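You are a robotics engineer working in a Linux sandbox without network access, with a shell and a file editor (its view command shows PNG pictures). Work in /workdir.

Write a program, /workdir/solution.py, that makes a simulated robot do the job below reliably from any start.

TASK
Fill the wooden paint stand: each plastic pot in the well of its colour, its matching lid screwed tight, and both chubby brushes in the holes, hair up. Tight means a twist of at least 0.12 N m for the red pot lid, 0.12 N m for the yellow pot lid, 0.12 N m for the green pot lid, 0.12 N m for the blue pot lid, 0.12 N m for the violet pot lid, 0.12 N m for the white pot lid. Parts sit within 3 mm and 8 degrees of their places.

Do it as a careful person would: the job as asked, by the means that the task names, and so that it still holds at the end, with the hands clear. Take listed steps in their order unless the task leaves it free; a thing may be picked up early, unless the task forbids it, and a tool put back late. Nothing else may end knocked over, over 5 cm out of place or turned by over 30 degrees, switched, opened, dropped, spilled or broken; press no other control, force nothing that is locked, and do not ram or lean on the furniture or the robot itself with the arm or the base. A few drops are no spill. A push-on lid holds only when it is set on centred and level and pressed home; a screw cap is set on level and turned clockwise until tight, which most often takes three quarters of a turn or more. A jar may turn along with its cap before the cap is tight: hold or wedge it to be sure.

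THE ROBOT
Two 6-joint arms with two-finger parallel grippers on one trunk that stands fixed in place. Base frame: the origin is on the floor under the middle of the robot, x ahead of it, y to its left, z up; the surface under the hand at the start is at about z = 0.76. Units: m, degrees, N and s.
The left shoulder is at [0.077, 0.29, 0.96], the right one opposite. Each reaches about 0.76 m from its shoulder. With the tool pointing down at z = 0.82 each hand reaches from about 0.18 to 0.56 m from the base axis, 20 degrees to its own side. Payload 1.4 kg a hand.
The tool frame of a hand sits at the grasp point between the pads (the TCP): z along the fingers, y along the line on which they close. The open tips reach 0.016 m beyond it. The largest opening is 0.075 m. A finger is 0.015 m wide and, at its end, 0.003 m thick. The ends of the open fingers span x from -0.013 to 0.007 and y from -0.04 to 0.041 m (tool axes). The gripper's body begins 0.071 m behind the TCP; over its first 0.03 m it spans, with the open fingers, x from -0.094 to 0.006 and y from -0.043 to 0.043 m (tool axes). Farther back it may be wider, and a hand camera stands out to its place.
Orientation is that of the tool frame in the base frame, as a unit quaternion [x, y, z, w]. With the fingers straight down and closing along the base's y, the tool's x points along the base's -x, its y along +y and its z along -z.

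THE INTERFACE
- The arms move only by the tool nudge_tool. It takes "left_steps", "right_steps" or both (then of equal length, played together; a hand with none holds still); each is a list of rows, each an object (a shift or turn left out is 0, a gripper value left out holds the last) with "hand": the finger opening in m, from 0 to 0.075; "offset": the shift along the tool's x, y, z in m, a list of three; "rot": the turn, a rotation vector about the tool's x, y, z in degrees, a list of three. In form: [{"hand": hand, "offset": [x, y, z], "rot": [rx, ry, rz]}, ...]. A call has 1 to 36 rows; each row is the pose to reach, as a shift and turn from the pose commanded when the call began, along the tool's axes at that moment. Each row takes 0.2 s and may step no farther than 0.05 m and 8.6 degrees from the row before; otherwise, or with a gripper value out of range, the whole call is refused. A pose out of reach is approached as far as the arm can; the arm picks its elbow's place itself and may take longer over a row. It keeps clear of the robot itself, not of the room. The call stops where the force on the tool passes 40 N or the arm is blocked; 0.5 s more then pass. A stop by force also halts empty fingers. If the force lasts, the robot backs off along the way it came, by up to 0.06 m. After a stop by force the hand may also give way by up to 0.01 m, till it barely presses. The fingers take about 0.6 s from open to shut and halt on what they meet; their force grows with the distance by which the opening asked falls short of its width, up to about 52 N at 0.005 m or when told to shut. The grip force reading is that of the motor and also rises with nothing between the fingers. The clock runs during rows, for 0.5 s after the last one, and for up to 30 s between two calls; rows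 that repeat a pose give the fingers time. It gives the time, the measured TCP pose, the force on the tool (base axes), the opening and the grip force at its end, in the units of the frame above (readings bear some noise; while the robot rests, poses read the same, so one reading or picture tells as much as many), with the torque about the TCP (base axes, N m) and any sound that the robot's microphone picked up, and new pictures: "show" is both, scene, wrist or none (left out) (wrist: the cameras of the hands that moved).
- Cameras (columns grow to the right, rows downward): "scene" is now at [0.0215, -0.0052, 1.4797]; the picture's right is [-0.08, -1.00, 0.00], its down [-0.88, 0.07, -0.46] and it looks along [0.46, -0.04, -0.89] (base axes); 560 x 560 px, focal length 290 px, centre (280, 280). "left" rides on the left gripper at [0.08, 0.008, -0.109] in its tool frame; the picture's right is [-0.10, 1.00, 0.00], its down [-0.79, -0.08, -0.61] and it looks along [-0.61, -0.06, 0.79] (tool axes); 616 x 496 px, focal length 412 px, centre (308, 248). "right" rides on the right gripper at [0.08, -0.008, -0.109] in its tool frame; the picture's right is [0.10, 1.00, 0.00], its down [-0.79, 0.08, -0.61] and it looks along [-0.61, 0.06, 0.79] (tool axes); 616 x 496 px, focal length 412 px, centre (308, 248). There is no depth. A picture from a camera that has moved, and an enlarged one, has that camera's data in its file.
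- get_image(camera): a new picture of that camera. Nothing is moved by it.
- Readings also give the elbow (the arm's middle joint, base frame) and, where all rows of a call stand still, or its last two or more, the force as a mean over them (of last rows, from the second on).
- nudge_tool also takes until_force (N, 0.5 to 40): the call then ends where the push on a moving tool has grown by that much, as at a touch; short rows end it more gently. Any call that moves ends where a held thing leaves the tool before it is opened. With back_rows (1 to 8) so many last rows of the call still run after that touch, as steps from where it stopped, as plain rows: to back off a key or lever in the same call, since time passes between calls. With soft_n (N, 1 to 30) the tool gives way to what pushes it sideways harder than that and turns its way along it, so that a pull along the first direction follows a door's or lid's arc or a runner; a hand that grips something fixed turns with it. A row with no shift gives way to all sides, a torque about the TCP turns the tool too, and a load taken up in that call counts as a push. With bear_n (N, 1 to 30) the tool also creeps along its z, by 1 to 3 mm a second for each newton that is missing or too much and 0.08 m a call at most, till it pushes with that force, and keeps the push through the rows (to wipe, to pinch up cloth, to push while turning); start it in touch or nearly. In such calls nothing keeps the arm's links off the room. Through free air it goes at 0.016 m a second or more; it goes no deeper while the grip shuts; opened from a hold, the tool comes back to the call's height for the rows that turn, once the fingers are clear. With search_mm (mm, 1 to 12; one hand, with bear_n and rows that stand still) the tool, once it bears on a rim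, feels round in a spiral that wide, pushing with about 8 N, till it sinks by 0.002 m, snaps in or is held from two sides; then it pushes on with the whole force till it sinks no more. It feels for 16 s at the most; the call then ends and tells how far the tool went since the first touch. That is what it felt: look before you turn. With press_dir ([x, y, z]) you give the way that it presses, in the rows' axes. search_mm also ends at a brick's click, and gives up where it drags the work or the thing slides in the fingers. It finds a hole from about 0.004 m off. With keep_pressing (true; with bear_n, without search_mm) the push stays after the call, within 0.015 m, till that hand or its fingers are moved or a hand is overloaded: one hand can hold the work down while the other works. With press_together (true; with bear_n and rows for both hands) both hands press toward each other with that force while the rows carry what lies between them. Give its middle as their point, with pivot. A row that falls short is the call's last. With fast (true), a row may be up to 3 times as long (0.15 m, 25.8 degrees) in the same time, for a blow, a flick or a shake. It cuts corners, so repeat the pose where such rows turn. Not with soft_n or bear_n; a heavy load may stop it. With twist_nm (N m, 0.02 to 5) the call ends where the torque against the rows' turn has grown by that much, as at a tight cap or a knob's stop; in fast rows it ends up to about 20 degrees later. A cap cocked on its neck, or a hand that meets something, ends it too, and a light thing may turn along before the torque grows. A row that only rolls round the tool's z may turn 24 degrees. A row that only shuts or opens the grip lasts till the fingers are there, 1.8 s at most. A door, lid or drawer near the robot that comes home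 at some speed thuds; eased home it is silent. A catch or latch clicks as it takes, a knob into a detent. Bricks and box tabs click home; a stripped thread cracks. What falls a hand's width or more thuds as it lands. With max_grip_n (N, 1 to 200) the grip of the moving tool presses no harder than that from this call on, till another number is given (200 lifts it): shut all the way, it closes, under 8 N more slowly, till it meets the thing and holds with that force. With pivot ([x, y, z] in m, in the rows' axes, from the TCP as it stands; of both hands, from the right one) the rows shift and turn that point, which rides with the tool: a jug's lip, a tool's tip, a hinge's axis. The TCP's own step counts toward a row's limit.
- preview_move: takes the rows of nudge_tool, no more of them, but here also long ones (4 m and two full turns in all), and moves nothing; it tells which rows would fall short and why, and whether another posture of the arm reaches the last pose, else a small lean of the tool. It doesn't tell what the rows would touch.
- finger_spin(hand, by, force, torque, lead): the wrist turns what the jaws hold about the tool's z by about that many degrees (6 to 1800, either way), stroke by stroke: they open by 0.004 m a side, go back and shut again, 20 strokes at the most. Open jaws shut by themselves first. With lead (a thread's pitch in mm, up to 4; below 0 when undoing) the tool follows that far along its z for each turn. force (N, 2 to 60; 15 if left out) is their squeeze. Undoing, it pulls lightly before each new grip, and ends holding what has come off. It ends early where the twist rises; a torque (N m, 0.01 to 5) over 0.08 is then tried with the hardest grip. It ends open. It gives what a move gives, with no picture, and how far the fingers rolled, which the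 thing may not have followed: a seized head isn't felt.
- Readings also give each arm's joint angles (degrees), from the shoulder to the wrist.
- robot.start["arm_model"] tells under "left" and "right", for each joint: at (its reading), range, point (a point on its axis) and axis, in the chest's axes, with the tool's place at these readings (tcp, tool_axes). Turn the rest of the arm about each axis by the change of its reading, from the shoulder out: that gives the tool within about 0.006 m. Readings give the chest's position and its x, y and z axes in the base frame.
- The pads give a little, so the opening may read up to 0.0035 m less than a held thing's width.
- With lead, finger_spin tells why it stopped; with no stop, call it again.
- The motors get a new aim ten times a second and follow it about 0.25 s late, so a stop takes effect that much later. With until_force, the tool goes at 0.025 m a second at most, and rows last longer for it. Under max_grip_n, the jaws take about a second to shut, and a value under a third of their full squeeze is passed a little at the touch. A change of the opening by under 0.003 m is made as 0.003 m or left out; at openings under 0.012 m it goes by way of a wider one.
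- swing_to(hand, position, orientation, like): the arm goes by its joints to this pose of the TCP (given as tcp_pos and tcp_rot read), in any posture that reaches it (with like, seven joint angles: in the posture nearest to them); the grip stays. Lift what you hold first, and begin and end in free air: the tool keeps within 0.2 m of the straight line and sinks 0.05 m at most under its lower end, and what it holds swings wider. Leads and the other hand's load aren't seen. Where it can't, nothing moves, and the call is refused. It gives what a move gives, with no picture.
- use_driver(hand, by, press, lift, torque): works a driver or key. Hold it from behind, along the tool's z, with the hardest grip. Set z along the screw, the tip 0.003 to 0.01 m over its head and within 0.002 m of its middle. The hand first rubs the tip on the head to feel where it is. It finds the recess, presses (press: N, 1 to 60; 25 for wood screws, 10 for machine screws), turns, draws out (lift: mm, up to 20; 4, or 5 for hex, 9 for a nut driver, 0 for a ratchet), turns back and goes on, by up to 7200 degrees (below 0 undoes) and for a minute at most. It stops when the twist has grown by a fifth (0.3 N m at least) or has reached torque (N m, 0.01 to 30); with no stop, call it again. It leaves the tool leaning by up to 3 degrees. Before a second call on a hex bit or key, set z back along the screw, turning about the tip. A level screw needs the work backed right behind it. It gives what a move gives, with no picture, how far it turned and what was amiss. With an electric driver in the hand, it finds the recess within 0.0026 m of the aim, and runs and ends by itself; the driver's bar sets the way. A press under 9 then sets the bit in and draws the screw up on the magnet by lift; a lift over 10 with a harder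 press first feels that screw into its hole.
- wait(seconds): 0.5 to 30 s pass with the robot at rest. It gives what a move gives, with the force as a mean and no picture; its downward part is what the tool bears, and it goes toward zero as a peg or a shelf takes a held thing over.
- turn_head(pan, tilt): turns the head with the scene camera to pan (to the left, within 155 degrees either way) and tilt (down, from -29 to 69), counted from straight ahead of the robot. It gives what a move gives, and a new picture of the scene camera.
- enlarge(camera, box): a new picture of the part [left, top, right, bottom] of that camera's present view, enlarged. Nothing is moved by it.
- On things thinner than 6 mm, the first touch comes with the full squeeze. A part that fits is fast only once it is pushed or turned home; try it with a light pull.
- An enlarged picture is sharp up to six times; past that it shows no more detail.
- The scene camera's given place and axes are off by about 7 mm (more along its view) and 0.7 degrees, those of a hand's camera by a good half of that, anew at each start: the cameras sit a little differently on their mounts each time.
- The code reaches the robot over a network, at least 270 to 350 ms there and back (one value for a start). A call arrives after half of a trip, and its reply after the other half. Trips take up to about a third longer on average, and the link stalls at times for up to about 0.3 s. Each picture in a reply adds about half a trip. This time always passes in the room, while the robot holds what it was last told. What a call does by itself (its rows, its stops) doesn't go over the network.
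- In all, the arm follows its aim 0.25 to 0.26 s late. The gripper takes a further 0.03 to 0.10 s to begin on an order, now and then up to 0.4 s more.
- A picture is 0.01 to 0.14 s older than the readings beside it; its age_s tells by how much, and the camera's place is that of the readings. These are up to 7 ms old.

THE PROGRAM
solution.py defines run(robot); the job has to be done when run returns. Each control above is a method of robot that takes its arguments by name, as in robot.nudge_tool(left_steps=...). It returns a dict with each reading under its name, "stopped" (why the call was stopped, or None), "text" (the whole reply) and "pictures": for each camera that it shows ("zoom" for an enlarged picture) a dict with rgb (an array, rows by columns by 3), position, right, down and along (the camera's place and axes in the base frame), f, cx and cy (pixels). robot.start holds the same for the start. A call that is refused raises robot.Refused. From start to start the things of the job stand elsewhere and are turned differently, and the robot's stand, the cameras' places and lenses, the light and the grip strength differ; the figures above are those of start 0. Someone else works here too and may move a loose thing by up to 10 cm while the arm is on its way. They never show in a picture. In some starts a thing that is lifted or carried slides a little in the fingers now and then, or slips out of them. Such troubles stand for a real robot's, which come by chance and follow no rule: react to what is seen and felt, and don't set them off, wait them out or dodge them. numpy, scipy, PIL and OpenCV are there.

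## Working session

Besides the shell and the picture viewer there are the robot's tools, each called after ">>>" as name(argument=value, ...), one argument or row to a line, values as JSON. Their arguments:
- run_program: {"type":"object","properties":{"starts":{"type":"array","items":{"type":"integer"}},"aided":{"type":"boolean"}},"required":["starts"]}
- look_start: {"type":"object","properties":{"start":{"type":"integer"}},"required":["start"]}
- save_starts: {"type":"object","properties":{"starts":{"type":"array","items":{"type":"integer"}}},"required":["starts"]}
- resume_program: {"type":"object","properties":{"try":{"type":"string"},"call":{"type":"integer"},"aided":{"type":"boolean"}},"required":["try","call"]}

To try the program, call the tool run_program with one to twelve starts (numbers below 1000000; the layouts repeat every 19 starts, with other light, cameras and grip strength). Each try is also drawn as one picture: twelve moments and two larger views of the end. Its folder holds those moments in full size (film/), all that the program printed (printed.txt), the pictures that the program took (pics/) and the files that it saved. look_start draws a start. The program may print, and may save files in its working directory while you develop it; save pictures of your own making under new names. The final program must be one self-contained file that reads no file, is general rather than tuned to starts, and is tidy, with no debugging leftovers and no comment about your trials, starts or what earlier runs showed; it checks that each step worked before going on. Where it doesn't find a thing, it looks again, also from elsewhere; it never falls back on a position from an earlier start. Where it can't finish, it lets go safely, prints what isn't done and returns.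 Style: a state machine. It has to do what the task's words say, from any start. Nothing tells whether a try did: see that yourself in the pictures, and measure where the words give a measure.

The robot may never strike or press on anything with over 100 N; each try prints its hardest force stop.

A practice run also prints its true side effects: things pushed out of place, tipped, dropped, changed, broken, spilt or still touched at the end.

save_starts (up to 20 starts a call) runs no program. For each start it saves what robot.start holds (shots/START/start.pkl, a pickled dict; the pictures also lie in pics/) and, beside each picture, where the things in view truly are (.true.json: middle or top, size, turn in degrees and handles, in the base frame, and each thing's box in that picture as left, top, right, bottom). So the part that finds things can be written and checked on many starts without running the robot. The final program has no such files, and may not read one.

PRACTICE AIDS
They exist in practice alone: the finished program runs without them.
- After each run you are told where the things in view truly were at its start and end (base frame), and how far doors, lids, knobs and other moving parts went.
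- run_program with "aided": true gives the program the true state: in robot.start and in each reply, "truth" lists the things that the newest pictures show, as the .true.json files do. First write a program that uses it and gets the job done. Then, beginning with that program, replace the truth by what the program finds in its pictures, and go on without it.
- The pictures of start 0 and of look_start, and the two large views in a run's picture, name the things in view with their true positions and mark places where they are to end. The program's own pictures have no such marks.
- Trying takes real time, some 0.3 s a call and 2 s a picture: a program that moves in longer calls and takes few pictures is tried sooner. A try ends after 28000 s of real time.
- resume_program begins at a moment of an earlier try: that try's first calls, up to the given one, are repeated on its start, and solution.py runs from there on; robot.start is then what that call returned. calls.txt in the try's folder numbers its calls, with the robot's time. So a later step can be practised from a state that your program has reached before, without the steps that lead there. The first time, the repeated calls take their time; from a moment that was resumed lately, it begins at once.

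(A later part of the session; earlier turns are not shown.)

```bash
cd /workdir && sed -n 400,800p job.py
```

```text
        self.measure_load(arm)
        arm.glide(shift(0.003 * Z) @ aligned(arm.load_pose, goal) @ inv(arm.grip))
        arm.press(0.008)
        arm.release()

    def bring(self, thing, goal, *but):
        """Gets a thing into a hand that can set it at a goal, by way of the table or the other hand if need be."""
        grasps = GRASPS[thing.kind][0]
        for _ in range(7):
            holder = self.holder(thing)
            if holder and self.rate_load(holder, goal, *but).max() > 0.5:
                return holder
            spot = self.table.spot(thing, 0)
            final = {arm: self.rate_at(arm, thing, goal, grasps, *but).max(1) for arm in self.arms}
            staged = thing.kind == 'brush' or (not holder and stands_at(thing, spot))
            interim = {arm: -np.inf if staged else self.rate_at(arm, thing, spot, grasps).max(1) for arm in self.arms}
            leaves_top_free = grasps[:, 2, 2] * (thing.kind != 'brush') - 30 * grasps[:, 2, 3] * (thing.kind == 'pot')
            prospects = {arm: np.maximum(2 * final[arm] - 0.5, np.maximum(interim[arm], leaves_top_free - 3)) for arm in self.arms}
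            if not holder:
                self.pick_up(thing, prospects)
            elif not staged and self.rate_load(holder, spot).max() > 0.5:
                self.set_down(holder, spot)
            else:
                self.meet(holder, prospects[self.other(holder)])
                holder.release()
                self.park(holder)
                self.measure_load(self.other(holder))
        raise Trouble(f'no grip on the {thing} suits its place')

    def land(self, arm, goal):
        """Brings the load's foot to a pose; the joints stick and slip, so that may take several approaches."""
        foot = SIZES[arm.load.kind][1] * Z
        for count in range(4):
            if count:
                arm.move(shift(0.016 * Z) @ arm.aim, 0.005)
            arm.glide(goal @ inv(arm.grip), 0.005)
            if norm((apply(arm.load_pose, foot) - apply(goal, foot))[:2]) < 0.0009:
                break

    def insert(self, arm, goal, depth, tries):
        """Lowers the load to a goal of which the last depth lies in or over another part; tells if it went home.

        Where it meets the rim it is tried a little aside, first along the line of sight, which pictures tell worst.
        """
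        goal, ahead = aligned(arm.load_pose, goal), 0.002 * unit(arm.camera[:3, 2] * [1, 1, 0])

        def height():
            return arm.load_pose[2, 3] - goal[2, 3]

        for beside in np.r_[[0 * Z], apply(spin(np.array([0.0, 180, 60, 240, 120, 300])), ahead)][:tries]:
            self.land(arm, shift(beside + (depth + 0.004) * Z) @ goal)
            arm.press(height() - depth + 0.005)
            touch = arm.aim
            arm.bear(touch, PUSH)
            if depth > NECK_DEPTH and height() > depth - 0.004:
                arm.bear(touch, RUB)
            if height() < depth - 0.002:
                arm.move(shift(-(depth + 0.003) * Z) @ touch, 0.0025)
            arm.check_grip(arm.load)
            if height() < min(depth / 2, 0.005):
                return True
            arm.move(shift((depth + 0.022) * Z) @ goal @ inv(arm.grip), 0.005)
        return False

    def twirl(self, arm, lid, stroke, grasp):
        """Turns a lid in strokes, pressing so that its pot stays; a jar that turns as a whole soon walks off."""
        turned, first = 0, lid.pose
        while True:
            arm.glide(lid.pose @ stroke[0] @ grasp, 0.006)
            arm.shut_on(lid)
            held, centre = inv(lid.pose @ stroke[0]) @ arm.tool, shift(arm.load_pose[:3, 3])
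            arm.press(0.025)
            for part in np.array_split(stroke[1:], (len(stroke) + 8) // 10):
                arm.go(shift(-0.028 * Z) @ centre @ part @ held)
                turned += STROKE_STEP * len(part)
                lid.pose = shift(arm.load_pose[:3, 3])
                if turned > TABLE_TURN or (turned > 150 and norm((lid.pose - first)[:2, 3]) > 0.012):
                    return arm.move(arm.tool, 0.005)
            arm.move(arm.tool, 0.005)
            arm.load = None
            arm.set_opening(lid.opening)
            arm.go(shift(0.012 * Z) @ lid.pose @ stroke[::-1] @ grasp)

    def wring(self, arm, helper):
        """Turns a lid through one stroke while the helper holds the pot and feels the twist; tells if it came tight."""
        helper.settle()
        axis, start, idle = arm.load_pose, arm.aim, helper.torque
        turned, twists = 0, [0]
        while turned < AIR_TURN:
            turned += 3 if twists[-1] < SLIP_TWIST else 1.5
            arm.go([axis @ spin(-turned) @ inv(axis) @ start])
            helper.check_grip(helper.load)
            twists.append(abs(helper.torque - idle))
            if twists[-1] > STOP_TWIST or min(twists[-10:]) > SLIP_TWIST:
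                return True
        arm.set_opening(helper.load.opening)
        arm.go(axis @ spin(np.arange(-turned, 10, STROKE_STEP)) @ inv(axis) @ start)
        arm.glide(axis @ inv(arm.grip))
        arm.set_opening(0)
        arm.check_grip(helper.load)
        return False

    # ------------------------------------------------------------ states: each gives the next one

    def set_up(self):
        """Finds the stand, whose place sets the frame of all later measures."""
        for arm in self.arms:
            self.park(arm)
        pan, tilt = [(0, 60), (15, 52), (-15, 66)][self.troubles[None] % 3]
        head = camera_pose(self.robot.turn_head(pan=pan, tilt=tilt)['pictures']['scene'])
        middle = shift([0.48, 0, STAND_TOP])
        view = self.cameras['scene'].view(head, apply(middle, box((-0.23, -0.25, 0), (0.23, 0.25, 0))))
        rough = spot_stand(view, middle, 0.3, range(-30, 31, 6))
        self.cameras['scene'].balance(view, rough)
        seen = find_stand(view, rough, 0.03, HEAD_LEEWAY)
        if seen is None:
            raise Trouble('the stand is not seen')
        stand = aligned(seen, shift(view.at_height(seen[:3, 3], STAND_TOP)))
        self.table, self.head = Table(stand), stand @ inv(seen) @ head
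        return self.survey

    def survey(self):
        """Looks the table over with the head."""
        for arm in self.arms:
            self.park(arm)
        table = self.table
        corners = [apply(table.bench, box((-0.2, y - 0.2, 0), (0.16, y + 0.2, 0))) for y in (0, 0.36, -0.36)]
        areas = [(self.look_down(around), around) for around in corners]
        seen = find_stand(areas[0][0], table.stand, 0.12, HEAD_LEEWAY)
        if seen is not None:
            stand = aligned(seen, shift(areas[0][0].at_height(seen[:3, 3], STAND_TOP)))
            if norm(apply(stand, circle(0.1)) - apply(table.stand, circle(0.1))).max() > 0.003:
                for thing in self.done:
                    thing.pose = stand @ inv(table.stand) @ thing.pose
                table.stand = stand
        self.confirm(areas)
        self.search(areas)
        return self.calibrate if len(self.calibrated) < 2 else self.choose

    def calibrate(self):
        """Learns an arm's errors from pictures of the stand."""
        arm = next(arm for arm in self.arms if arm not in self.calibrated)
        stand, joints, cameras, miss = self.table.stand, [], [], 1
        arm.model.errors = arm.model.MEAN
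        for way in CALIBRATION_VIEWS:
            self.go_over(arm, stand[:3, 3] + 0.02 * Y, *way)
            view = self.look(arm)
            rough = spot_stand(view, stand, 0.05, range(-9, 10, 3))
            self.cameras[arm.side].balance(view, rough)
            seen = find_stand(view, rough, 0.05, spread(0.01, [5, 5, 10]))
            if seen is not None:
                joints.append(arm.joints)
                cameras.append(stand @ inv(seen) @ view.camera)
                miss = arm.model.learn(np.array(joints), np.array(cameras))
        if len(joints) < 5 or miss > 0.003:
            raise Trouble(f'the {arm.side} arm does not agree with its camera')
        self.calibrated.add(arm)
        self.park(arm)
        return self.calibrate if len(self.calibrated) < 2 else self.choose

    def undone(self):
        """The tasks that are left: colours, then brushes."""
        table = self.table
        return [colour for colour, group in table.paints.items() if group[0] not in self.done] + [brush for brush in table.brushes if brush not in self.done]

    def choose(self):
        """Keeps to a task through three troubles, then tries the others first; standing brushes would be in the way."""
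        tasks = [task for task in self.undone() if self.troubles[task] < PATIENCE]
        self.task = min(tasks, key=lambda task: self.troubles[task] // 3 + 1.5 * (task not in WELLS), default=None)
        group = self.table.paints.get(self.task, [self.task])
        if any(arm.load and arm.load not in group for arm in self.arms):
            return self.put_aside
        if self.task is None:
            return None
        if any(thing.pose is None for thing in group):
            return self.seek
        if self.task in self.table.brushes:
            planted = any(norm(self.task.pose - home).max() < 1e-6 for home in self.table.homes(self.task))
            return self.inspect_brush if planted else self.plant_brush
        return self.seat_jar if self.task in self.tight else self.stage_pot

    def seek(self):
        """Looks for missing things farther out with the head, then from the hands."""
        table = self.table
        for arm, way in [(None, 0), *product(self.arms, [(-0.08, 0.04), (0.08, 0.04), (0.08, 0.3), (-0.1, 0.3)])]:
            if arm is None:
                corners = [apply(table.bench, box((x - 0.2, y - 0.2, 0), (x + 0.2, y + 0.2, 0))) for x, y in product((-0.05, 0.25), (-0.55, -0.18, 0.18, 0.55))]
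                self.search([(self.look_down(around), around) for around in corners])
            elif not arm.load:
                middle = apply(table.bench, [way[0], way[1] * arm.sign, 0])
                self.park(self.other(arm))
                self.go_over(arm, middle, 0, 15, 0, 0.29)
                self.search([(self.look(arm), middle + box((-0.16, -0.2, 0), (0.16, 0.2, 0)))])
            missing = [str(thing) for thing in table.paints.get(self.task, [self.task]) if thing.pose is None]
            if not missing:
                return self.choose
        self.troubles[self.task] += 2
        self.barren.clear()
        for mate in table.paints.get(self.task, []):
            if mate.pose is not None:
                self.missed(mate)
        raise Trouble('not found: ' + ', '.join(missing))

    def stage_pot(self):
        """Stands the pot where a hand can turn a lid on it."""
        pot, *lid = self.table.paints[self.task]
        spot = self.table.spot(pot, -0.04)
        if self.holder(pot) or not stands_at(pot, spot):
            if lid and self.holder(lid[0]):
                return self.put_aside
            self.set_down(self.bring(pot, spot), spot)
        return self.set_lid if lid else self.screw_lid

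    def set_lid(self):
        pot, lid = self.table.paints[self.task]
        arm = self.bring(lid, shift(pot.pose[:3, 3] + LID_SET * Z), pot)
        goal = self.hover(arm, shift(pot.pose[:3, 3] + LID_SET * Z), pot, unveil=True)
        above = arm.aim
        for _ in range(3):
            self.measure_load(arm)
            view = self.look(arm, apply(pot.pose, pot.outline() * 1.7)).behind([lid])
            if not self.find_resting([view], pot):
                raise self.missed(pot)
            if angle(pot.pose[:3, 2], Z) > 15:
                raise Trouble(f'the {pot} does not stand')
            pot.pose = find_standing(view, pot)
            goal = aligned(goal, shift(pot.pose[:3, 3] + LID_SET * Z))
            self.covered.add(self.task)
            if self.insert(arm, goal, NECK_DEPTH, 3):
                arm.release()
                self.table.paints[self.task] = [Thing('jar', self.task, shift([*lid.pose[:2, 3], pot.pose[2, 3]]))]
                return self.screw_lid
            arm.move(above, 0.008)
        raise Trouble(f'the {lid} does not go onto its pot')

    def screw_lid(self):
        """Screws the lid most of the way on, and sees that the pot comes along when it is lifted."""
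        jar = self.table.paints[self.task][0]
        lid = Thing('lid', jar.colour, shift(jar.pose[:3, 3] + LID_SET * Z))
        grasp = pose(DOWN, 0.0115 * Z)
        strokes = {arm: arm.stroke(lid.pose, grasp, self.table.obstacles(jar)) for arm in self.arms}
        arm = max(self.arms, key=lambda arm: min(len(strokes[arm]), 36) - 5 * norm(arm.tool[:3, 3] - lid.pose[:3, 3]))
        stroke = strokes[arm]
        if len(stroke) < 12:
            raise Trouble(f'no hand can turn the {lid}')
        self.park(self.other(arm))
        arm.set_opening(lid.opening)
        self.travel(arm, shift(0.045 * Z) @ lid.pose @ stroke[0] @ grasp)
        place, merit = find_near([self.look_at(arm, lid, 0.015)], lid, lid.pose, spread([0.01, 0.01, 0.002], 3), lid.pose @ stroke[0] @ grasp)
        if merit < CLOSE_MERIT:
            raise Trouble(f'the {lid} is not on its pot')
        lid.pose = shift(place[:3, 3])
        self.twirl(arm, lid, stroke, grasp)
        pot = Thing('pot', jar.colour, shift([*lid.pose[:2, 3], jar.pose[2, 3]]))
        arm.load, arm.grip = jar, arm.grip @ shift(-LID_TIGHT * Z)
        arm.move(shift(0.05 * Z) @ arm.aim, 0.006)
        views = [self.look(arm, apply(pot.pose, pot.outline() * 1.7))]
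        if find_again(views, pot)[1] > max(CLOSE_MERIT, agreement(views[0], jar, arm.load_pose[None])[0] - 0.15):
            arm.load, arm.grip = lid, arm.grip @ shift(LID_TIGHT * Z)
            self.table.paints[self.task] = [pot, lid]
            raise Trouble(f'the {lid} has not taken hold')
        self.measure_load(arm)
        return self.tighten_lid

    def tighten_lid(self):
        """One hand holds the pot from below and feels the twist while the other turns the lid."""
        jar = self.table.paints[self.task][0]
        arm, grasps = self.holder(jar), GRASPS['jar'][0]
        helper = self.other(arm)
        self.meet(arm, np.where((grasps[:, 2, 2] > 0.999) & (grasps[:, 2, 3] < 0), 0, -np.inf), AIR_TURN)
        tight = any(self.wring(arm, helper) for _ in range(4))
        helper.release()
        self.park(helper)
        if not tight:
            raise Trouble(f'the {jar.colour} lid does not come tight')
        self.tight.add(self.task)
        self.measure_load(arm)
        return self.seat_jar

    def seat_jar(self):
        jar = self.table.paints[self.task][0]
        home = self.table.homes(jar)[0]
        arm = self.bring(jar, home)
        home = self.hover(arm, home)
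        above = arm.aim
        for _ in range(2):
            self.measure_load(arm)
            error = self.anchor(self.look(arm).behind([jar, *self.done]))
            if error is None:
                raise Trouble('the stand is not where it was')
            if self.insert(arm, inv(error) @ home, WELL_DEPTH, 7):
                arm.release()
                jar.pose = home
                return self.inspect_jar
            arm.move(above, 0.008)
        raise Trouble(f'the {jar} does not go into its well')

    def inspect_jar(self):
        """Sees with the head, the hands clear, that the jar stands in its well."""
        jar = self.table.paints[self.task][0]
        for arm in self.arms:
            self.park(arm)
        view = self.look_down(apply(jar.pose, jar.outline() * 1.3)).of(jar, self.done)
        if find_home([view], jar, jar.pose)[1] < 0.4:
            raise Trouble(f'the {jar} is not seen in its well')
        self.done.add(jar)
        return self.survey

    def plant_brush(self):
        brush = self.task
        home = next(home for home in self.table.homes(brush) if not self.table.taken(home[:3, 3], brush))
        arm = self.bring(brush, home)
        home, foot = self.hover(arm, home, height=HOLE_DEPTH + 0.035), SIZES['brush'][1] * Z
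        for _ in range(3):
            arm.glide(shift((HOLE_DEPTH + 0.018) * Z) @ aligned(arm.load_pose, home) @ inv(arm.grip))
            brush.pose = expected = arm.load_pose
            if not self.find_held(self.views_of_brush(self.other(arm), brush, hole_of(home), arm.camera[:3, 3]), arm, spread(0.003, 3)):
                raise self.missed(brush)
            arm.grip = inv(arm.tool) @ brush.pose
            if norm(apply(brush.pose, foot) - apply(expected, foot)) < 0.008 and self.insert(arm, home, HOLE_DEPTH, 7):
                upright = shift((apply(arm.load_pose, foot) - apply(home, foot)) * [1, 1, 0]) @ aligned(arm.load_pose, home)
                arm.glide(upright @ inv(arm.grip))
                arm.release()
                brush.pose = home
                return self.inspect_brush
        raise Trouble(f'the {brush} does not go into its hole')

    def inspect_brush(self):
        """Sees from two sides that the brush stands upright in its hole."""
        brush, home = self.task, self.task.pose
        for arm in self.arms[::-1]:
            self.park(self.other(arm))
            place, merit = find_home(self.views_of_brush(arm, brush, hole_of(home), self.head[:3, 3]), brush, home)
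            if merit > 0.45 and norm((place - home)[:2, 3]) < 0.0025:
                self.done.add(brush)
                return self.survey
        brush.pose = place if merit > 0.45 else None
        raise Trouble(f'the {brush} does not stand upright in its hole')

    def recover(self):
        """Lets go of what is not properly held, and draws the fingers away from what they stand around."""
        for arm in self.arms[::1 if self.arms[0].load and self.arms[0].grip[2, 2] > 0 else -1]:
            thing = arm.load
            if thing and not arm.fits(thing):
                arm.load = None
                thing.pose = thing.pose if self.holder(thing) else None
                arm.withdraw(thing.opening)
            elif thing and (self.other(arm).load is thing or thing not in self.table.things()):
                arm.release()
            elif not thing and self.table and any(other.distance(apply(arm.tool, 0.01 * Z)) < 0.012 for other in self.table.placed()):
                arm.withdraw(min(max(arm.opening + 0.012, 0.028), 0.075))
        return self.survey if self.table else self.set_up

    def put_aside(self):
        """Sets down what a hand holds on the free strip, standing or lying as its grip allows."""
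        arm = next(arm for arm in self.arms if arm.load)
        thing = arm.load
        strip, handy = self.table.strip()
        lying = shift(thing.radius * Z) @ spin(np.array([0.0, 180, 90, 270])) @ spin(90.0, Y)
        standing = shift(-SIZES[thing.kind][1] * Z)
        stances = {'brush': lying[2:], 'lid': [standing, standing @ pose(DOWN)]}.get(thing.kind, [standing, *lying])
        places = (strip[::3, None] @ np.array(stances)).reshape(-1, 4, 4)
        rooms = clearance(places, thing.outline(), self.table.obstacles(thing), 0, 0.04)
        merits = 10 * rooms + (handy[::3, None] - 0.02 * np.arange(len(stances))).ravel() - 0.1 * np.abs(places[:, 1, 3])
        for drop, i in product((0.001, 0.006, 0.012, 0.02, 0.03), np.argsort(-merits)):
            goal = shift(drop * Z) @ places[i]
            if rooms[i] > 0.01 and np.isfinite(self.rate_load(arm, goal).max()):
                arm.glide(self.hover(arm, goal, height=0.025) @ inv(arm.grip))
                arm.release()
                return self.survey
        raise Trouble(f'there is no place to put the {thing} down')

    def run(self, state):
        while state:
            try:
                state = state()
            except (Trouble, self.robot.Refused) as trouble:
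                print('trouble:', trouble)
                self.troubles[self.task] += 1
                state = self.recover if self.troubles[self.task] < PATIENCE + 4 else None
        for task in self.undone() if self.table else ['the stand was not found']:
            print('not done:', task)


def run(robot):
    job = Job(robot)
    job.run(job.set_up)
```

```bash
cd /workdir && cat dbg.py mk.sh build.sh off.py rv.py t32.py t41.py t42.py ed.py
```

```text
from job import *
# ---- development harness (never part of the final program)
import pickle,time,os,glob,traceback
np.set_printoptions(precision=1,suppress=True,linewidth=170)
RESUME=PRE=None
import builtins
LOG=[]
def print(*a):
    LOG.append(' '.join(str(x) for x in a)); open('log.txt','a').write(LOG[-1]+'\n')
class Proxy:
    def __init__(s,robot,n=0): s.r=robot; s.n=n; s.start=robot.start; s.Refused=robot.Refused; s.truth={}; s.note(robot.start)
    def note(s,r):
        for t in r.get('truth',[]) or []:
            s.truth[t['name']+(str(t['centre']) if 'chubby' in t['name'] else '')]=dict(t,n=s.n)
    def __getattr__(s,k):
        f=getattr(s.r,k)
        def call(**kw):
            s.n+=1; r=f(**kw); s.note(r); s.last=r
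            odd=[l for l in r['text'].split('\n') if l.strip() and not l.startswith(('time:','left_','right_','chest','head pan','left joints allow','right joints allow'))]
            if odd and k not in('enlarge','get_image','turn_head'): print('  #%d SAYS'%s.n,k,' | '.join(odd)[:400])
            return r
        return call
def truth_of(P,th,kind=None):
    kind=kind or th.kind; name={'pot':'%s paint pot','jar':'%s paint pot','lid':'%s pot lid','brush':'%s paintbrush'}[kind]%th.colour
    c=[t for k,t in P.truth.items() if t['name']==name and t['n']>=P.n-1]
    return min(c,key=lambda t:norm(np.array(t['centre'])-th.pose[:3,3])) if c else None
def cmp(J,th):
    t=truth_of(J.robot,th)
    return 'm%.2f '%JOB[1]+('' if t is None else 'err %s tilt %.0f/%d'%((th.pose[:3,3]-t['centre']-J.off)*1e3,angle(th.pose[:3,2],Z),t['tilt']))
def wrap(name,after):
    f=getattr(Job,name)
    def g(J,*a,**k):
        r=f(J,*a,**k); after(J,r,*a); return r
    g.__name__=name; setattr(Job,name,g)
def gd(arm):
    g=arm.grip; return 'grip %s lean %.0f/%.1f w %.1f'%(g[:3,3]*1e3,np.degrees(np.arctan2(g[0,2],-g[2,2])),np.degrees(g[1,2]),arm.opening*1e3)
wrap('find_resting',lambda J,r,views,th:print('  #%d rest'%J.robot.n,th,len(views),'' if r else 'WEAK',th.pose[:3,3]*1e3,cmp(J,th)))
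wrap('find_held',lambda J,r,views,h,l:print('  #%d held'%J.robot.n,h.side,h.load,len(views),'' if r else 'WEAK','moved',(inv(h.tool)@h.load.pose-h.grip)[:3,3]*1e3,'%.1f deg'%angle(h.load.pose[:3,2],h.load_pose[:3,2]),cmp(J,h.load)))
wrap('take',lambda J,r,arm,th,*a:print('  #%d take'%J.robot.n,arm.side,th,r and gd(arm)))
wrap('anchor',lambda J,r,v:print('  #%d anchor FAILED'%J.robot.n) if r is None else print('  #%d anchor'%J.robot.n,(apply(r,J.table.stand[:3,3])-J.table.stand[:3,3])*1e3,np.degrees(untwist(r)[3:])))
wrap('insert',lambda J,r,arm,goal,d,n:print('  #%d INSERT'%J.robot.n,arm.side,arm.load,r,(arm.load_pose-goal)[:3,3]*1e3,'tilt %.1f'%angle(arm.load_pose[:3,2],Z),gd(arm),'pecks',PECKS.pop('n',0)))
PECKS=Counter()
wrap('land',lambda J,r,*a:PECKS.update('n'))
wrap('set_down',lambda J,r,arm,goal:print('  #%d down'%J.robot.n,arm.side,goal[:3,3]*1e3))
_view=Camera.view
def view(c,*a,**k):
    v=_view(c,*a,**k); v.n=c.robot.n
    VIEWS[v.n]=(v.camera.copy(),v.focal,v.centre,cv2.imencode('.png',(v.open*255).astype(np.uint8))[1],cv2.imencode('.jpg',(v.rgb[...,::-1]*255).round().clip(0,255).astype(np.uint8),[1,97,cv2.IMWRITE_JPEG_SAMPLING_FACTOR,cv2.IMWRITE_JPEG_SAMPLING_FACTOR_444])[1],[])
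    return v
Camera.view=view
_fit=fit
def fit(views,looks,guess,*a,**k):
    r=_fit(views,looks,guess,*a,**k)
    for v in views:
        if hasattr(v,'n'): VIEWS[v.n][5].append((getattr(looks,'of','stand'),r[0],r[1]))
    return r
CASES=[]
def log_case(name):
    f=globals()[name]
    def g(views,thing,*a):
        r=f(views,thing,*a); t=thing.pose is not None and truth_of(JOB[0].robot,thing)
        CASES.append((name,[v.n for v in views],[v.camera for v in views],(thing.kind,thing.colour,thing.pose),a,r,t and (np.array(t['centre'])+JOB[0].off,t['tilt']))); JOB[1]=r[1]; return r
    globals()[name]=g
JOB=[None,0]; log_case('find_again'); log_case('find_near')
_looks_of=looks_of
def looks_of(th):
    l=_looks_of(th); l.of=(th.kind,th.colour); return l
VIEWS={}
def snapshot(J,state):
    r=J.robot
    def pid(o):
        return 'robot' if o is r else None
    with open('state_%04d_%s.pkl'%(r.n,state.__name__),'wb') as f:
        arms=[{k:v for k,v in vars(a).items() if k not in('robot','model','load','readings')}|{'errors':a.model.errors,'mount':a.model.nominal_mount,'load':a.load and J.table.things().index(a.load)} for a in J.arms]
        T=J.table; th=T.things() if T else []
        pickle.dump(dict(state=state.__name__,n=r.n,arms=arms,off=J.off,readings={k:v for k,v in J.arms[0].readings.items() if k not in('pictures','truth')},
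          firsts={k:c.first for k,c in J.cameras.items()},gains={k:c.gains for k,c in J.cameras.items()},widths=J.widths,head=J.head,task=J.task if not isinstance(J.task,Thing) else th.index(J.task),
          table=T and dict(bench=T.bench,stand=T.stand,things=[(t.kind,t.colour,t.pose) for t in th]),
          cal=[a.side for a in J.calibrated],done=[th.index(t) for t in J.done],covered=J.covered,tight=J.tight),f)
def restore(robot,file):
    D=pickle.load(open(file,'rb')); P=Proxy(robot,D['n']); P.start=dict(D['readings'],pictures=D['firsts'])
    J=Job(P); T=J.table=Table(D['table']['bench']); T.stand=D['table']['stand']; th=[Thing(*t) for t in D['table']['things']]
    T.paints={c:[t for t in th if t.colour==c] for c in WELLS}; T.brushes=[t for t in th if t.kind=='brush']
    for a,d in zip(J.arms,D['arms']):
        a.model.errors,a.model.nominal_mount=d.pop('errors'),d.pop('mount'); l=d.pop('load'); vars(a).update(d); a.load=None if l is None else th[l]
    J.off,J.head,J.covered,J.tight=D['off'],D['head'],D['covered'],D['tight']; J.task=th[D['task']] if isinstance(D['task'],int) else D['task']
    [T.note(b,b.pose) for b in T.brushes if not any(a.load is b for a in J.arms)]
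    J.widths=D.get('widths',{'pot':[.0345],'lid':[.0356]})
    for k,g in D.get('gains',{}).items(): J.cameras[k].gains=g
    J.calibrated={a for a in J.arms if a.side in D['cal']}; J.done={th[i] for i in D['done']}
    return J,getattr(J,D['state'])
def run(robot):
    if RESUME: J,state=restore(robot,glob.glob(RESUME)[0])
    else: J=Job(Proxy(robot)); J.off=np.zeros(3); state=J.set_up
    JOB[0]=J
    JOB[0]=J; t0=time.time(); names=('set_up survey calibrate choose stage_pot set_lid screw_lid tighten_lid seat_jar plant_brush recover put_aside seek inspect_jar inspect_brush').split()
    for name in names:
        if not hasattr(Job,name): continue
        def make(f,name):
            def g(J):
                if name!='choose': snapshot(J,g); print('#%d %s %s t=%.0f real=%.0f'%(J.robot.n,name,J.task or '',J.arms[0].readings['time'],time.time()-t0))
                r=f(J)
                if name=='set_up':
                    t=J.robot.truth.get('paint stand'); s=J.table.stand[:3,3]
                    J.off=s-np.r_[t['centre'][:2] if t else (round((s[0]-.365)/.05)*.05+.365,round(s[1]/.05)*.05),.788]; print('  stand',s*1e3,'off',J.off*1e3)
                if name=='survey': print('  lost',[str(t) for t in J.table.things() if t.pose is None])
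                if STOP and STOP(J,name): return None
                return r
            g.__name__=name; return g
        setattr(Job,name,make(getattr(Job,name),name))
    try: J.run(getattr(J,(PRE and PRE(J) or state).__name__))
    except Exception: print(traceback.format_exc())
    finally:
        pickle.dump(VIEWS,open('views.pkl','wb')); pickle.dump(CASES,open('cases.pkl','wb'))
        print('END #%d t=%.0f real=%.0f done %d troubles %d'%(J.robot.n,J.arms[0].readings['time'],time.time()-t0,len(J.done),sum(J.troubles.values())))
        builtins.print('\n'.join([l[:110] if 'Traceback' not in l else l[-500:] for l in LOG if l.startswith(('only','trouble','Traceback','END'))][-6:]))
STOP=None

_find_home=find_home
def find_home(views,th,home):
    p,m=_find_home(views,th,home); print('  INSPECT',th,'%.2f'%m,(p-home)[:3,3]*1e3,'tilt %.1f'%angle(p[:3,2],Z)); return p,m
_wring=Job.wring
def wring(J,arm,helper):
    tw=[]; helper.check_grip=lambda th:(tw.append(helper.torque),Arm.check_grip(helper,th))[1]
    try: r=_wring(J,arm,helper)
    finally: del helper.check_grip
    print('  twists',r,len(tw),' '.join('%d'%(100*abs(t-tw[0])) for t in tw[-14:])); return r
Job.wring=wring
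# fault injection: DROPS = {kind: probability per travel}, at most MAXDROPS in a run
DROPS={}; MAXDROPS=[3]; EARLY=True; DICE=[]
_travel=Arm.travel
def travel(arm,path):
    J=JOB[0]
    if not DICE: DICE.append(np.random.default_rng(int(abs(J.robot.start['left_tcp_pos'][0])*1e4+abs(J.robot.start['right_tcp_pos'][1])*1e7)))
    low=arm.load and Thing(arm.load.kind,None,arm.load_pose).bottom()<.84 and not J.other(arm).load
    if path is not None and arm.load and MAXDROPS[0]>0 and (low or not EARLY) and DICE[0].random()<DROPS.get(arm.load.kind,0):
        MAXDROPS[0]-=1; k=DICE[0].integers(1,4 if EARLY else len(path)+1); arm.go(path[:k])
        print('  #%d DROP'%J.robot.n,arm.load,'at',arm.load_pose[:3,3]*1e3,'axis',arm.load_pose[:3,2])
        arm.set_opening(arm.opening+.012); arm.settle(); arm.set_opening(0); arm.command=arm.read
        J.troubles[J.task]+=0; raise Trouble('injected drop')
    return _travel(arm,path)
Arm.travel=travel
def brush_first(J,k=0):
    J.task=J.table.brushes[k]; J.survey(); return J.plant_brush

_release=Arm.release
def release(arm):
    th=arm.load; _release(arm)
    if th.kind in('brush','jar') and th.pose[0,3]>JOB[0].table.stand[0,3]-.07 and th.pose[2,3]<.86 and JOB[0].robot.truth:
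        P=JOB[0].robot; P.get_image(camera=arm.side); t=truth_of(P,th)
        if t: print('  SEATED',th,'off',min([(t['centre']+JOB[0].off-h[:3,3])*1e3 for h in JOB[0].table.homes(th)],key=norm),'tilt',t['tilt'])
Arm.release=release

_nudge=Arm.nudge
def nudge(arm,rows,**o):
    r=_nudge(arm,rows); d=untwist(inv(arm.command)@arm.read)
    if norm(d[:3])>(.04 if arm.load else .016) or norm(d[3:])>.1: print('  #%d LAG'%arm.robot.n,arm.side,'cmd',arm.command[:3,3]*1e3,'read',arm.read[:3,3]*1e3,'deg',np.degrees(d[3:]),'q',np.degrees(arm.joints))
    return r
Arm.nudge=nudge

wrap('meet',lambda J,r,g,*a:print('  #%d met at'%J.robot.n,(g.load_pose[:3,3]-J.table.bench[:3,3]*[1,0,0])*1e3,'axis',g.load_pose[:3,2]))
#!/bin/bash
# mk.sh [extra python lines...] : dev build
./build.sh geo.py plan.py hand.py see.py job.py dbg.py
for l in "$@"; do echo "$l" >> solution.py; done
python3 -m pyflakes solution.py 2>/dev/null | grep -v redefinition; python3 -c "import ast;ast.parse(open('solution.py').read())"
#!/bin/bash
# usage: build.sh files...  -> solution.py
cat "$@" | grep -v -E "^from (geo|lib|vis|see|hand|plan|job) import" > solution.py
# offline restore of a logged state
import sys,glob,types,re
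src=open('solution.py').read(); exec(src)
class Fake:
    Refused=RuntimeError; start={}
def state(run,n):
    return restore(Fake(),glob.glob(f'runs/{run}/state_%04d*.pkl'%n)[0])[0]
print=builtins.print
# rv.py RUN n n n ... : show logged views with the last fit drawn
from dv import *
def load(run,want=lambda n:True):
    V={}
    for n,(cam,f,c,op,im,fits) in pickle.load(open(f'runs/{run}'+'/views.pkl','rb')).items():
        if not want(n): continue
        v=View(dict(rgb=cv2.imdecode(im,1)[...,::-1],f=f,cx=c[0]+.5,cy=c[1]+.5),cam); v.open=(cv2.imdecode(op,0)>0).astype(np.float32); v.fits=fits; V[n]=v
    for c in pickle.load(open(f'runs/{run}'+'/cases.pkl','rb')):
        for n in c[1]:
            if c[5][0] is not None and n in V: V[n].fits.append((c[3][:2],c[5][0],c[5][1]))
    return V
def show(v,fits=None,w=420,text=''):
    im=(v.rgb[...,::-1]*255).astype(np.uint8).copy(); k=w/im.shape[1]; im=cv2.resize(im,None,fx=k,fy=k,interpolation=cv2.INTER_AREA)
    op=cv2.resize(v.open,im.shape[1::-1]); im[(op>0.05)&(op<.95)]=(0,255,0)
    for of,P,s in (v.fits[-1:] if fits is None else fits):
        looks=StandLooks() if of=='stand' else looks_of(Thing(*of,None))
        for p in ((v.pixels(apply(P,looks.contour(apply(inv(P),v.eye))[0]))+.5)*k-.5).round().astype(int):
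            if 0<=p[0]<im.shape[1] and 0<=p[1]<im.shape[0]: im[p[1]:p[1]+2,p[0]:p[0]+2]=(0,255,255)
        text+=' %.2f'%s
    out=np.zeros((int(w*496/616)+1,w,3),np.uint8) if v.rgb.shape[0]!=v.rgb.shape[1] else np.zeros((w,w,3),np.uint8); out[:im.shape[0]]=im[:out.shape[0]]
    return label(out,text)
if __name__=='__main__':
    rs=[tuple(map(int,(a+'-'+a).split('-')[:2])) for a in sys.argv[2:]]
    V=load(sys.argv[1],lambda n:any(lo<=n<=hi for lo,hi in rs)); ns=[]
    for a in sys.argv[2:]:
        lo,hi=map(int,(a+'-'+a).split('-')[:2]); ns+=[n for n in V if lo<=n<=hi]
    w=420 if len(ns)<=9 else 320
    ims=[show(V[n],w=w,text=str(n)) for n in ns]; h=max(i.shape[0] for i in ims)
    sheet([np.pad(i,((0,h-i.shape[0]),(0,0),(0,0))) for i in ims],min(len(ims),3 if len(ns)<=9 else 4))
from rv import *
import sys
ims=[]
for a in sys.argv[1:]:
    run,ns=a.split(':'); ns=[int(x) for x in ns.split(',')]
    V=load(run,lambda n:n in ns)
    for n in ns:
        if n in V: ims.append(show(V[n],w=460,text=run[-7:]+' '+str(n)))
h=max(i.shape[0] for i in ims)
sheet([np.pad(i,((0,h-i.shape[0]),(0,0),(0,0))) for i in ims],3)
from rv import *
import glob,pickle,sys
out=[]
for run in sorted(glob.glob('runs/04[89]_*')):
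    C=[c for c in pickle.load(open(run+'/cases.pkl','rb')) if c[0]=='find_near' and c[3][0]=='lid' and c[5][0] is not None]
    V=load(run[5:],lambda n:n in {c[1][0] for c in C})
    for c in C:
        v=V[c[1][0]]
        out.append(dict(run=run[5:],n=c[1],rgb=cv2.imencode('.jpg',(v.rgb*255).round().astype(np.uint8),[1,97])[1],cam=c[2][0],f=v.focal,c=v.centre,open=np.packbits(v.open>0),thing=c[3],args=c[4],res=c[5],truth=c[6]))
pickle.dump(out,open('lids.pkl','wb')); print(len(out))
from dv import *
import pickle,sys
np.set_printoptions(precision=1,suppress=True,linewidth=170)
def views():
    for d in pickle.load(open('lids.pkl','rb')):
        im=cv2.imdecode(d['rgb'],1); v=View(dict(rgb=im,f=d['f'],cx=d['c'][0]+.5,cy=d['c'][1]+.5),d['cam']); v.open=np.unpackbits(d['open'])[:im[...,0].size].reshape(im.shape[:2]).astype(np.float32)
        yield d,v
def band(view,place):
    facing=aligned(pose(along(Z,0*Z)[:3,:3]),np.eye(4)); e=apply(inv(place),view.eye)
    a=np.degrees(np.arctan2(e[1],e[0]))+np.arange(-45,45,0.5)
    pts=apply(place@spin(a),np.array([[0.0181,0,z] for z in np.linspace(-0.004,0.003,8)]))
    return view.sample(view.hsv[2],view.pixels(pts))
def mirror(view,place):
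    s=unit(view.eye-place[:3,3]); a=place[:3,2]; return along(2*(a@s)*s-a,place[:3,3])
if __name__=='__main__':
    S=[];ims=[]
    for d,v in views():
        p=d['res'][0]; b=band(v,p).mean(1); f=np.abs(np.fft.rfft((b-b.mean())*np.hanning(len(b))))/b.mean(); S.append(f[:30])
    print((np.median(S,0)*100).round())
class Ed:
    def __init__(s,f): s.f=f; s.s=open(f).read()
    def __enter__(s): return s
    def __call__(s,a,b):
        assert s.s.count(a)==1,(s.f,s.s.count(a),a)
        s.s=s.s.replace(a,b)
    def between(s,a,b,new):
        i=s.s.index(a); j=s.s.index(b,i); s.s=s.s[:i]+new+s.s[j:]
    def __exit__(s,*e):
        if e[0] is None: open(s.f,'w').write(s.s)
```

```bash
cd /workdir && grep -n -E "plant_brush|INSERT|trouble|DROP|held.*brush|SEATED|INSPECT|SAYS" runs/049_start100/log.txt | tail -40; echo ------; grep -n -E "plant_brush|INSERT.*brush|trouble|DROP|held.*brush|SEATED.*brush|INSPECT.*brush|SAYS" runs/049_start104/log.txt | tail -40
```

```text
403:  #1808 SAYS nudge_tool stops so far: 1, the hardest at 40 N
404:  #1809 SAYS nudge_tool stops so far: 1, the hardest at 40 N
406:  #1810 SAYS nudge_tool stops so far: 1, the hardest at 40 N
407:  #1811 SAYS nudge_tool stops so far: 1, the hardest at 40 N
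408:  #1812 SAYS nudge_tool stops so far: 1, the hardest at 40 N
409:  #1813 SAYS nudge_tool stops so far: 1, the hardest at 40 N
410:  #1814 SAYS nudge_tool stops so far: 1, the hardest at 40 N
411:  #1815 SAYS nudge_tool stops so far: 1, the hardest at 40 N
412:  #1816 SAYS nudge_tool stops so far: 1, the hardest at 40 N
413:  #1817 SAYS wait stops so far: 1, the hardest at 40 N
415:  #1819 SAYS nudge_tool stops so far: 1, the hardest at 40 N
416:  #1820 SAYS nudge_tool stops so far: 1, the hardest at 40 N
417:  #1821 SAYS wait stops so far: 1, the hardest at 40 N
419:  #1823 SAYS nudge_tool stops so far: 1, the hardest at 40 N
420:  #1824 SAYS nudge_tool stops so far: 1, the hardest at 40 N
421:  #1824 held right chubby brush 2  moved [0.2 1.  0.4] 0.4 deg m0.90 err [-0.6  1.  -1.8] tilt 0/0
422:  #1825 SAYS nudge_tool stops so far: 1, the hardest at 40 N
423:  #1826 SAYS nudge_tool stops so far: 1, the hardest at 40 N
424:  #1827 SAYS nudge_tool stops so far: 1, the hardest at 40 N
425:  #1828 SAYS nudge_tool stops so far: 1, the hardest at 40 N
426:  #1829 SAYS nudge_tool stops so far: 1, the hardest at 40 N
427:  #1830 SAYS nudge_tool stops so far: 1, the hardest at 40 N
428:  #1831 SAYS nudge_tool stops so far: 1, the hardest at 40 N
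429:  #1832 SAYS nudge_tool stops so far: 1, the hardest at 40 N
430:  #1833 SAYS nudge_tool stops so far: 1, the hardest at 40 N
431:  #1834 SAYS nudge_tool stops so far: 1, the hardest at 40 N
432:  #1834 INSERT right chubby brush True [ 1.6  0.7 -1.3] tilt 1.9 grip [-17.8   1.   -2.6] lean -67/-0.4 w 10.8 pecks 1
433:  #1835 SAYS nudge_tool stops so far: 1, the hardest at 40 N
434:  #1836 SAYS nudge_tool stops so far: 1, the hardest at 40 N
435:  #1837 SAYS nudge_tool stops so far: 1, the hardest at 40 N
436:  SEATED chubby brush off [ 0.7 -0.2  1. ] tilt 0
438:  #1839 SAYS nudge_tool stops so far: 1, the hardest at 40 N
439:  #1840 SAYS wait stops so far: 1, the hardest at 40 N
441:  #1842 SAYS nudge_tool stops so far: 1, the hardest at 40 N
442:  #1843 SAYS nudge_tool stops so far: 1, the hardest at 40 N
443:  #1844 SAYS wait stops so far: 1, the hardest at 40 N
445:  #1846 SAYS nudge_tool stops so far: 1, the hardest at 40 N
446:  #1847 SAYS nudge_tool stops so far: 1, the hardest at 40 N
447:  INSPECT chubby brush 0.87 [ 0.1 -0.2 -1.1] tilt 0.3
450:END #1850 t=3549 real=2190 done 8 troubles 6
------
17:trouble: the red lid is not seen where it should be
46:  #258 DROP red jar at [338.7   6.  824.6] axis [0.1 0.  1. ]
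47:trouble: injected drop
115:  #633 DROP violet jar at [344.  -25.  840.5] axis [-0. -0.  1.]
116:trouble: injected drop
148:  #792 DROP violet jar at [336.    3.4 842.1] axis [0. 0. 1.]
149:trouble: injected drop
241:  #1276 DROP white pot at [485.5 398.  842.1] axis [ 0. -0.  1.]
242:trouble: injected drop
283:#1511 plant_brush chubby brush t=2822 real=1781
289:  #1540 held left chubby brush 2  moved [-0.9  0.2  3. ] 0.1 deg m0.85 err [ 1.2  0.7 -1.5] tilt 0/0
290:  #1546 INSERT left chubby brush True [ 2.1 -1.   0.1] tilt 1.0 grip [39.9  0.2 19.8] lean -82/-0.1 w 10.1 pecks 1
291:  SEATED chubby brush off [-1.1 -0.4  1. ] tilt 0
295:  INSPECT chubby brush 0.92 [-0.3 -0.6 -1.1] tilt 0.0
298:#1565 plant_brush chubby brush t=2952 real=1863
304:  #1595 held right chubby brush 2  moved [ 6.7 -1.8  0.8] 0.3 deg m0.88 err [ 1.7 -0.1 -5.1] tilt 1/1
307:  #1605 held right chubby brush 2  moved [-2.7 -0.3 -1.2] 0.2 deg m0.88 err [ 1.2 -0.5 -2.1] tilt 0/0
316:  #1656 INSERT right chubby brush True [ -2.4  -0.1 -11.2] tilt 0.7 grip [46.1 -2.1 12.6] lean -83/-0.1 w 10.1 pecks 4
317:  SEATED chubby brush off [-0.1 -1.4  1. ] tilt 1
321:  INSPECT chubby brush 0.29 [-1.3 -0.7 -0.6] tilt 0.7
324:  INSPECT chubby brush 0.14 [ 0.4 -4.6 -0.5] tilt 3.1
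325:trouble: the chubby brush does not stand upright in its hole
329:#1682 plant_brush chubby brush t=3190 real=2017
330:trouble: no hand can get at the chubby brush
334:#1685 plant_brush chubby brush t=3190 real=2022
335:trouble: no hand can get at the chubby brush
339:#1688 plant_brush chubby brush t=3190 real=2026
340:trouble: no hand can get at the chubby brush
344:#1691 plant_brush chubby brush t=3190 real=2030
345:trouble: no hand can get at the chubby brush
349:#1694 plant_brush chubby brush t=3190 real=2035
352:trouble: the chubby brush is not seen where it should be
357:#1713 plant_brush chubby brush t=3230 real=2098
358:trouble: no hand can get at the chubby brush
363:#1724 plant_brush chubby brush t=3230 real=2144
364:trouble: no hand can get at the chubby brush
369:#1735 plant_brush chubby brush t=3230 real=2181
370:trouble: no hand can get at the chubby brush
375:END #1738 t=3230 real=2192 done 7 troubles 14
```

```bash
cd /workdir && cat runs/04[6-9]_*/log.txt | grep INSERT | awk '{k=$5; r=$6; p=$NF; c[k" "r" "p]++} END{for(x in c) print x,c[x]}' | sort; cat dv.py; du -sh runs; df -h /workdir | tail -1
```

```text
brush False 7 1
brush True 0.] 24
brush True 1 21
brush True 4 1
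jar True 0.] 72
jar True 1 67
jar True 2 2
jar True 3 1
jar True ] 1
lid False -1.4] 3
lid False 1.9] 1
lid True -1.8] 1
lid True -1.9] 1
lid True 0.1] 1
lid True 0.] 67
lid True 1 67
lid True 1.9] 3
lid True 3 4
from see import *
import pickle,glob,time,sys
np.set_printoptions(precision=2,suppress=True,linewidth=170)
def crop(v,centre,half,size=240,draw=()):
    c=v.pixels(np.array(centre)); h=half*v.focal/apply(inv(v.camera),np.array(centre))[2]; k=size/(2*h)
    M=np.array([[k,0,size/2-k*c[0]],[0,k,size/2-k*c[1]]])
    im=cv2.warpAffine((v.rgb[...,::-1]*255).astype(np.uint8),M,(size,size),flags=cv2.INTER_CUBIC)
    for looks,P,col in draw:
        pts=v.pixels(apply(P,looks.contour(apply(inv(P),v.eye))[0]))@M[:,:2].T+M[:,2]
        for p in pts.round().astype(int):
            if 0<=p[0]<size and 0<=p[1]<size: im[p[1],p[0]]=col
    return im
def label(im,*t):
    for i,s in enumerate(t): cv2.putText(im,s,(2,11+12*i),0,.38,(0,0,0),2); cv2.putText(im,s,(2,11+12*i),0,.38,(0,255,255),1)
    return im
def sheet(ims,cols,name='v/a.png'):
    ims=list(ims)
    while len(ims)%cols: ims.append(ims[0]*0)
    cv2.imwrite(name,np.vstack([np.hstack(ims[i:i+cols]) for i in range(0,len(ims),cols)]))
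17G	runs
/dev/vda        252G   19G   64G  23% /
```

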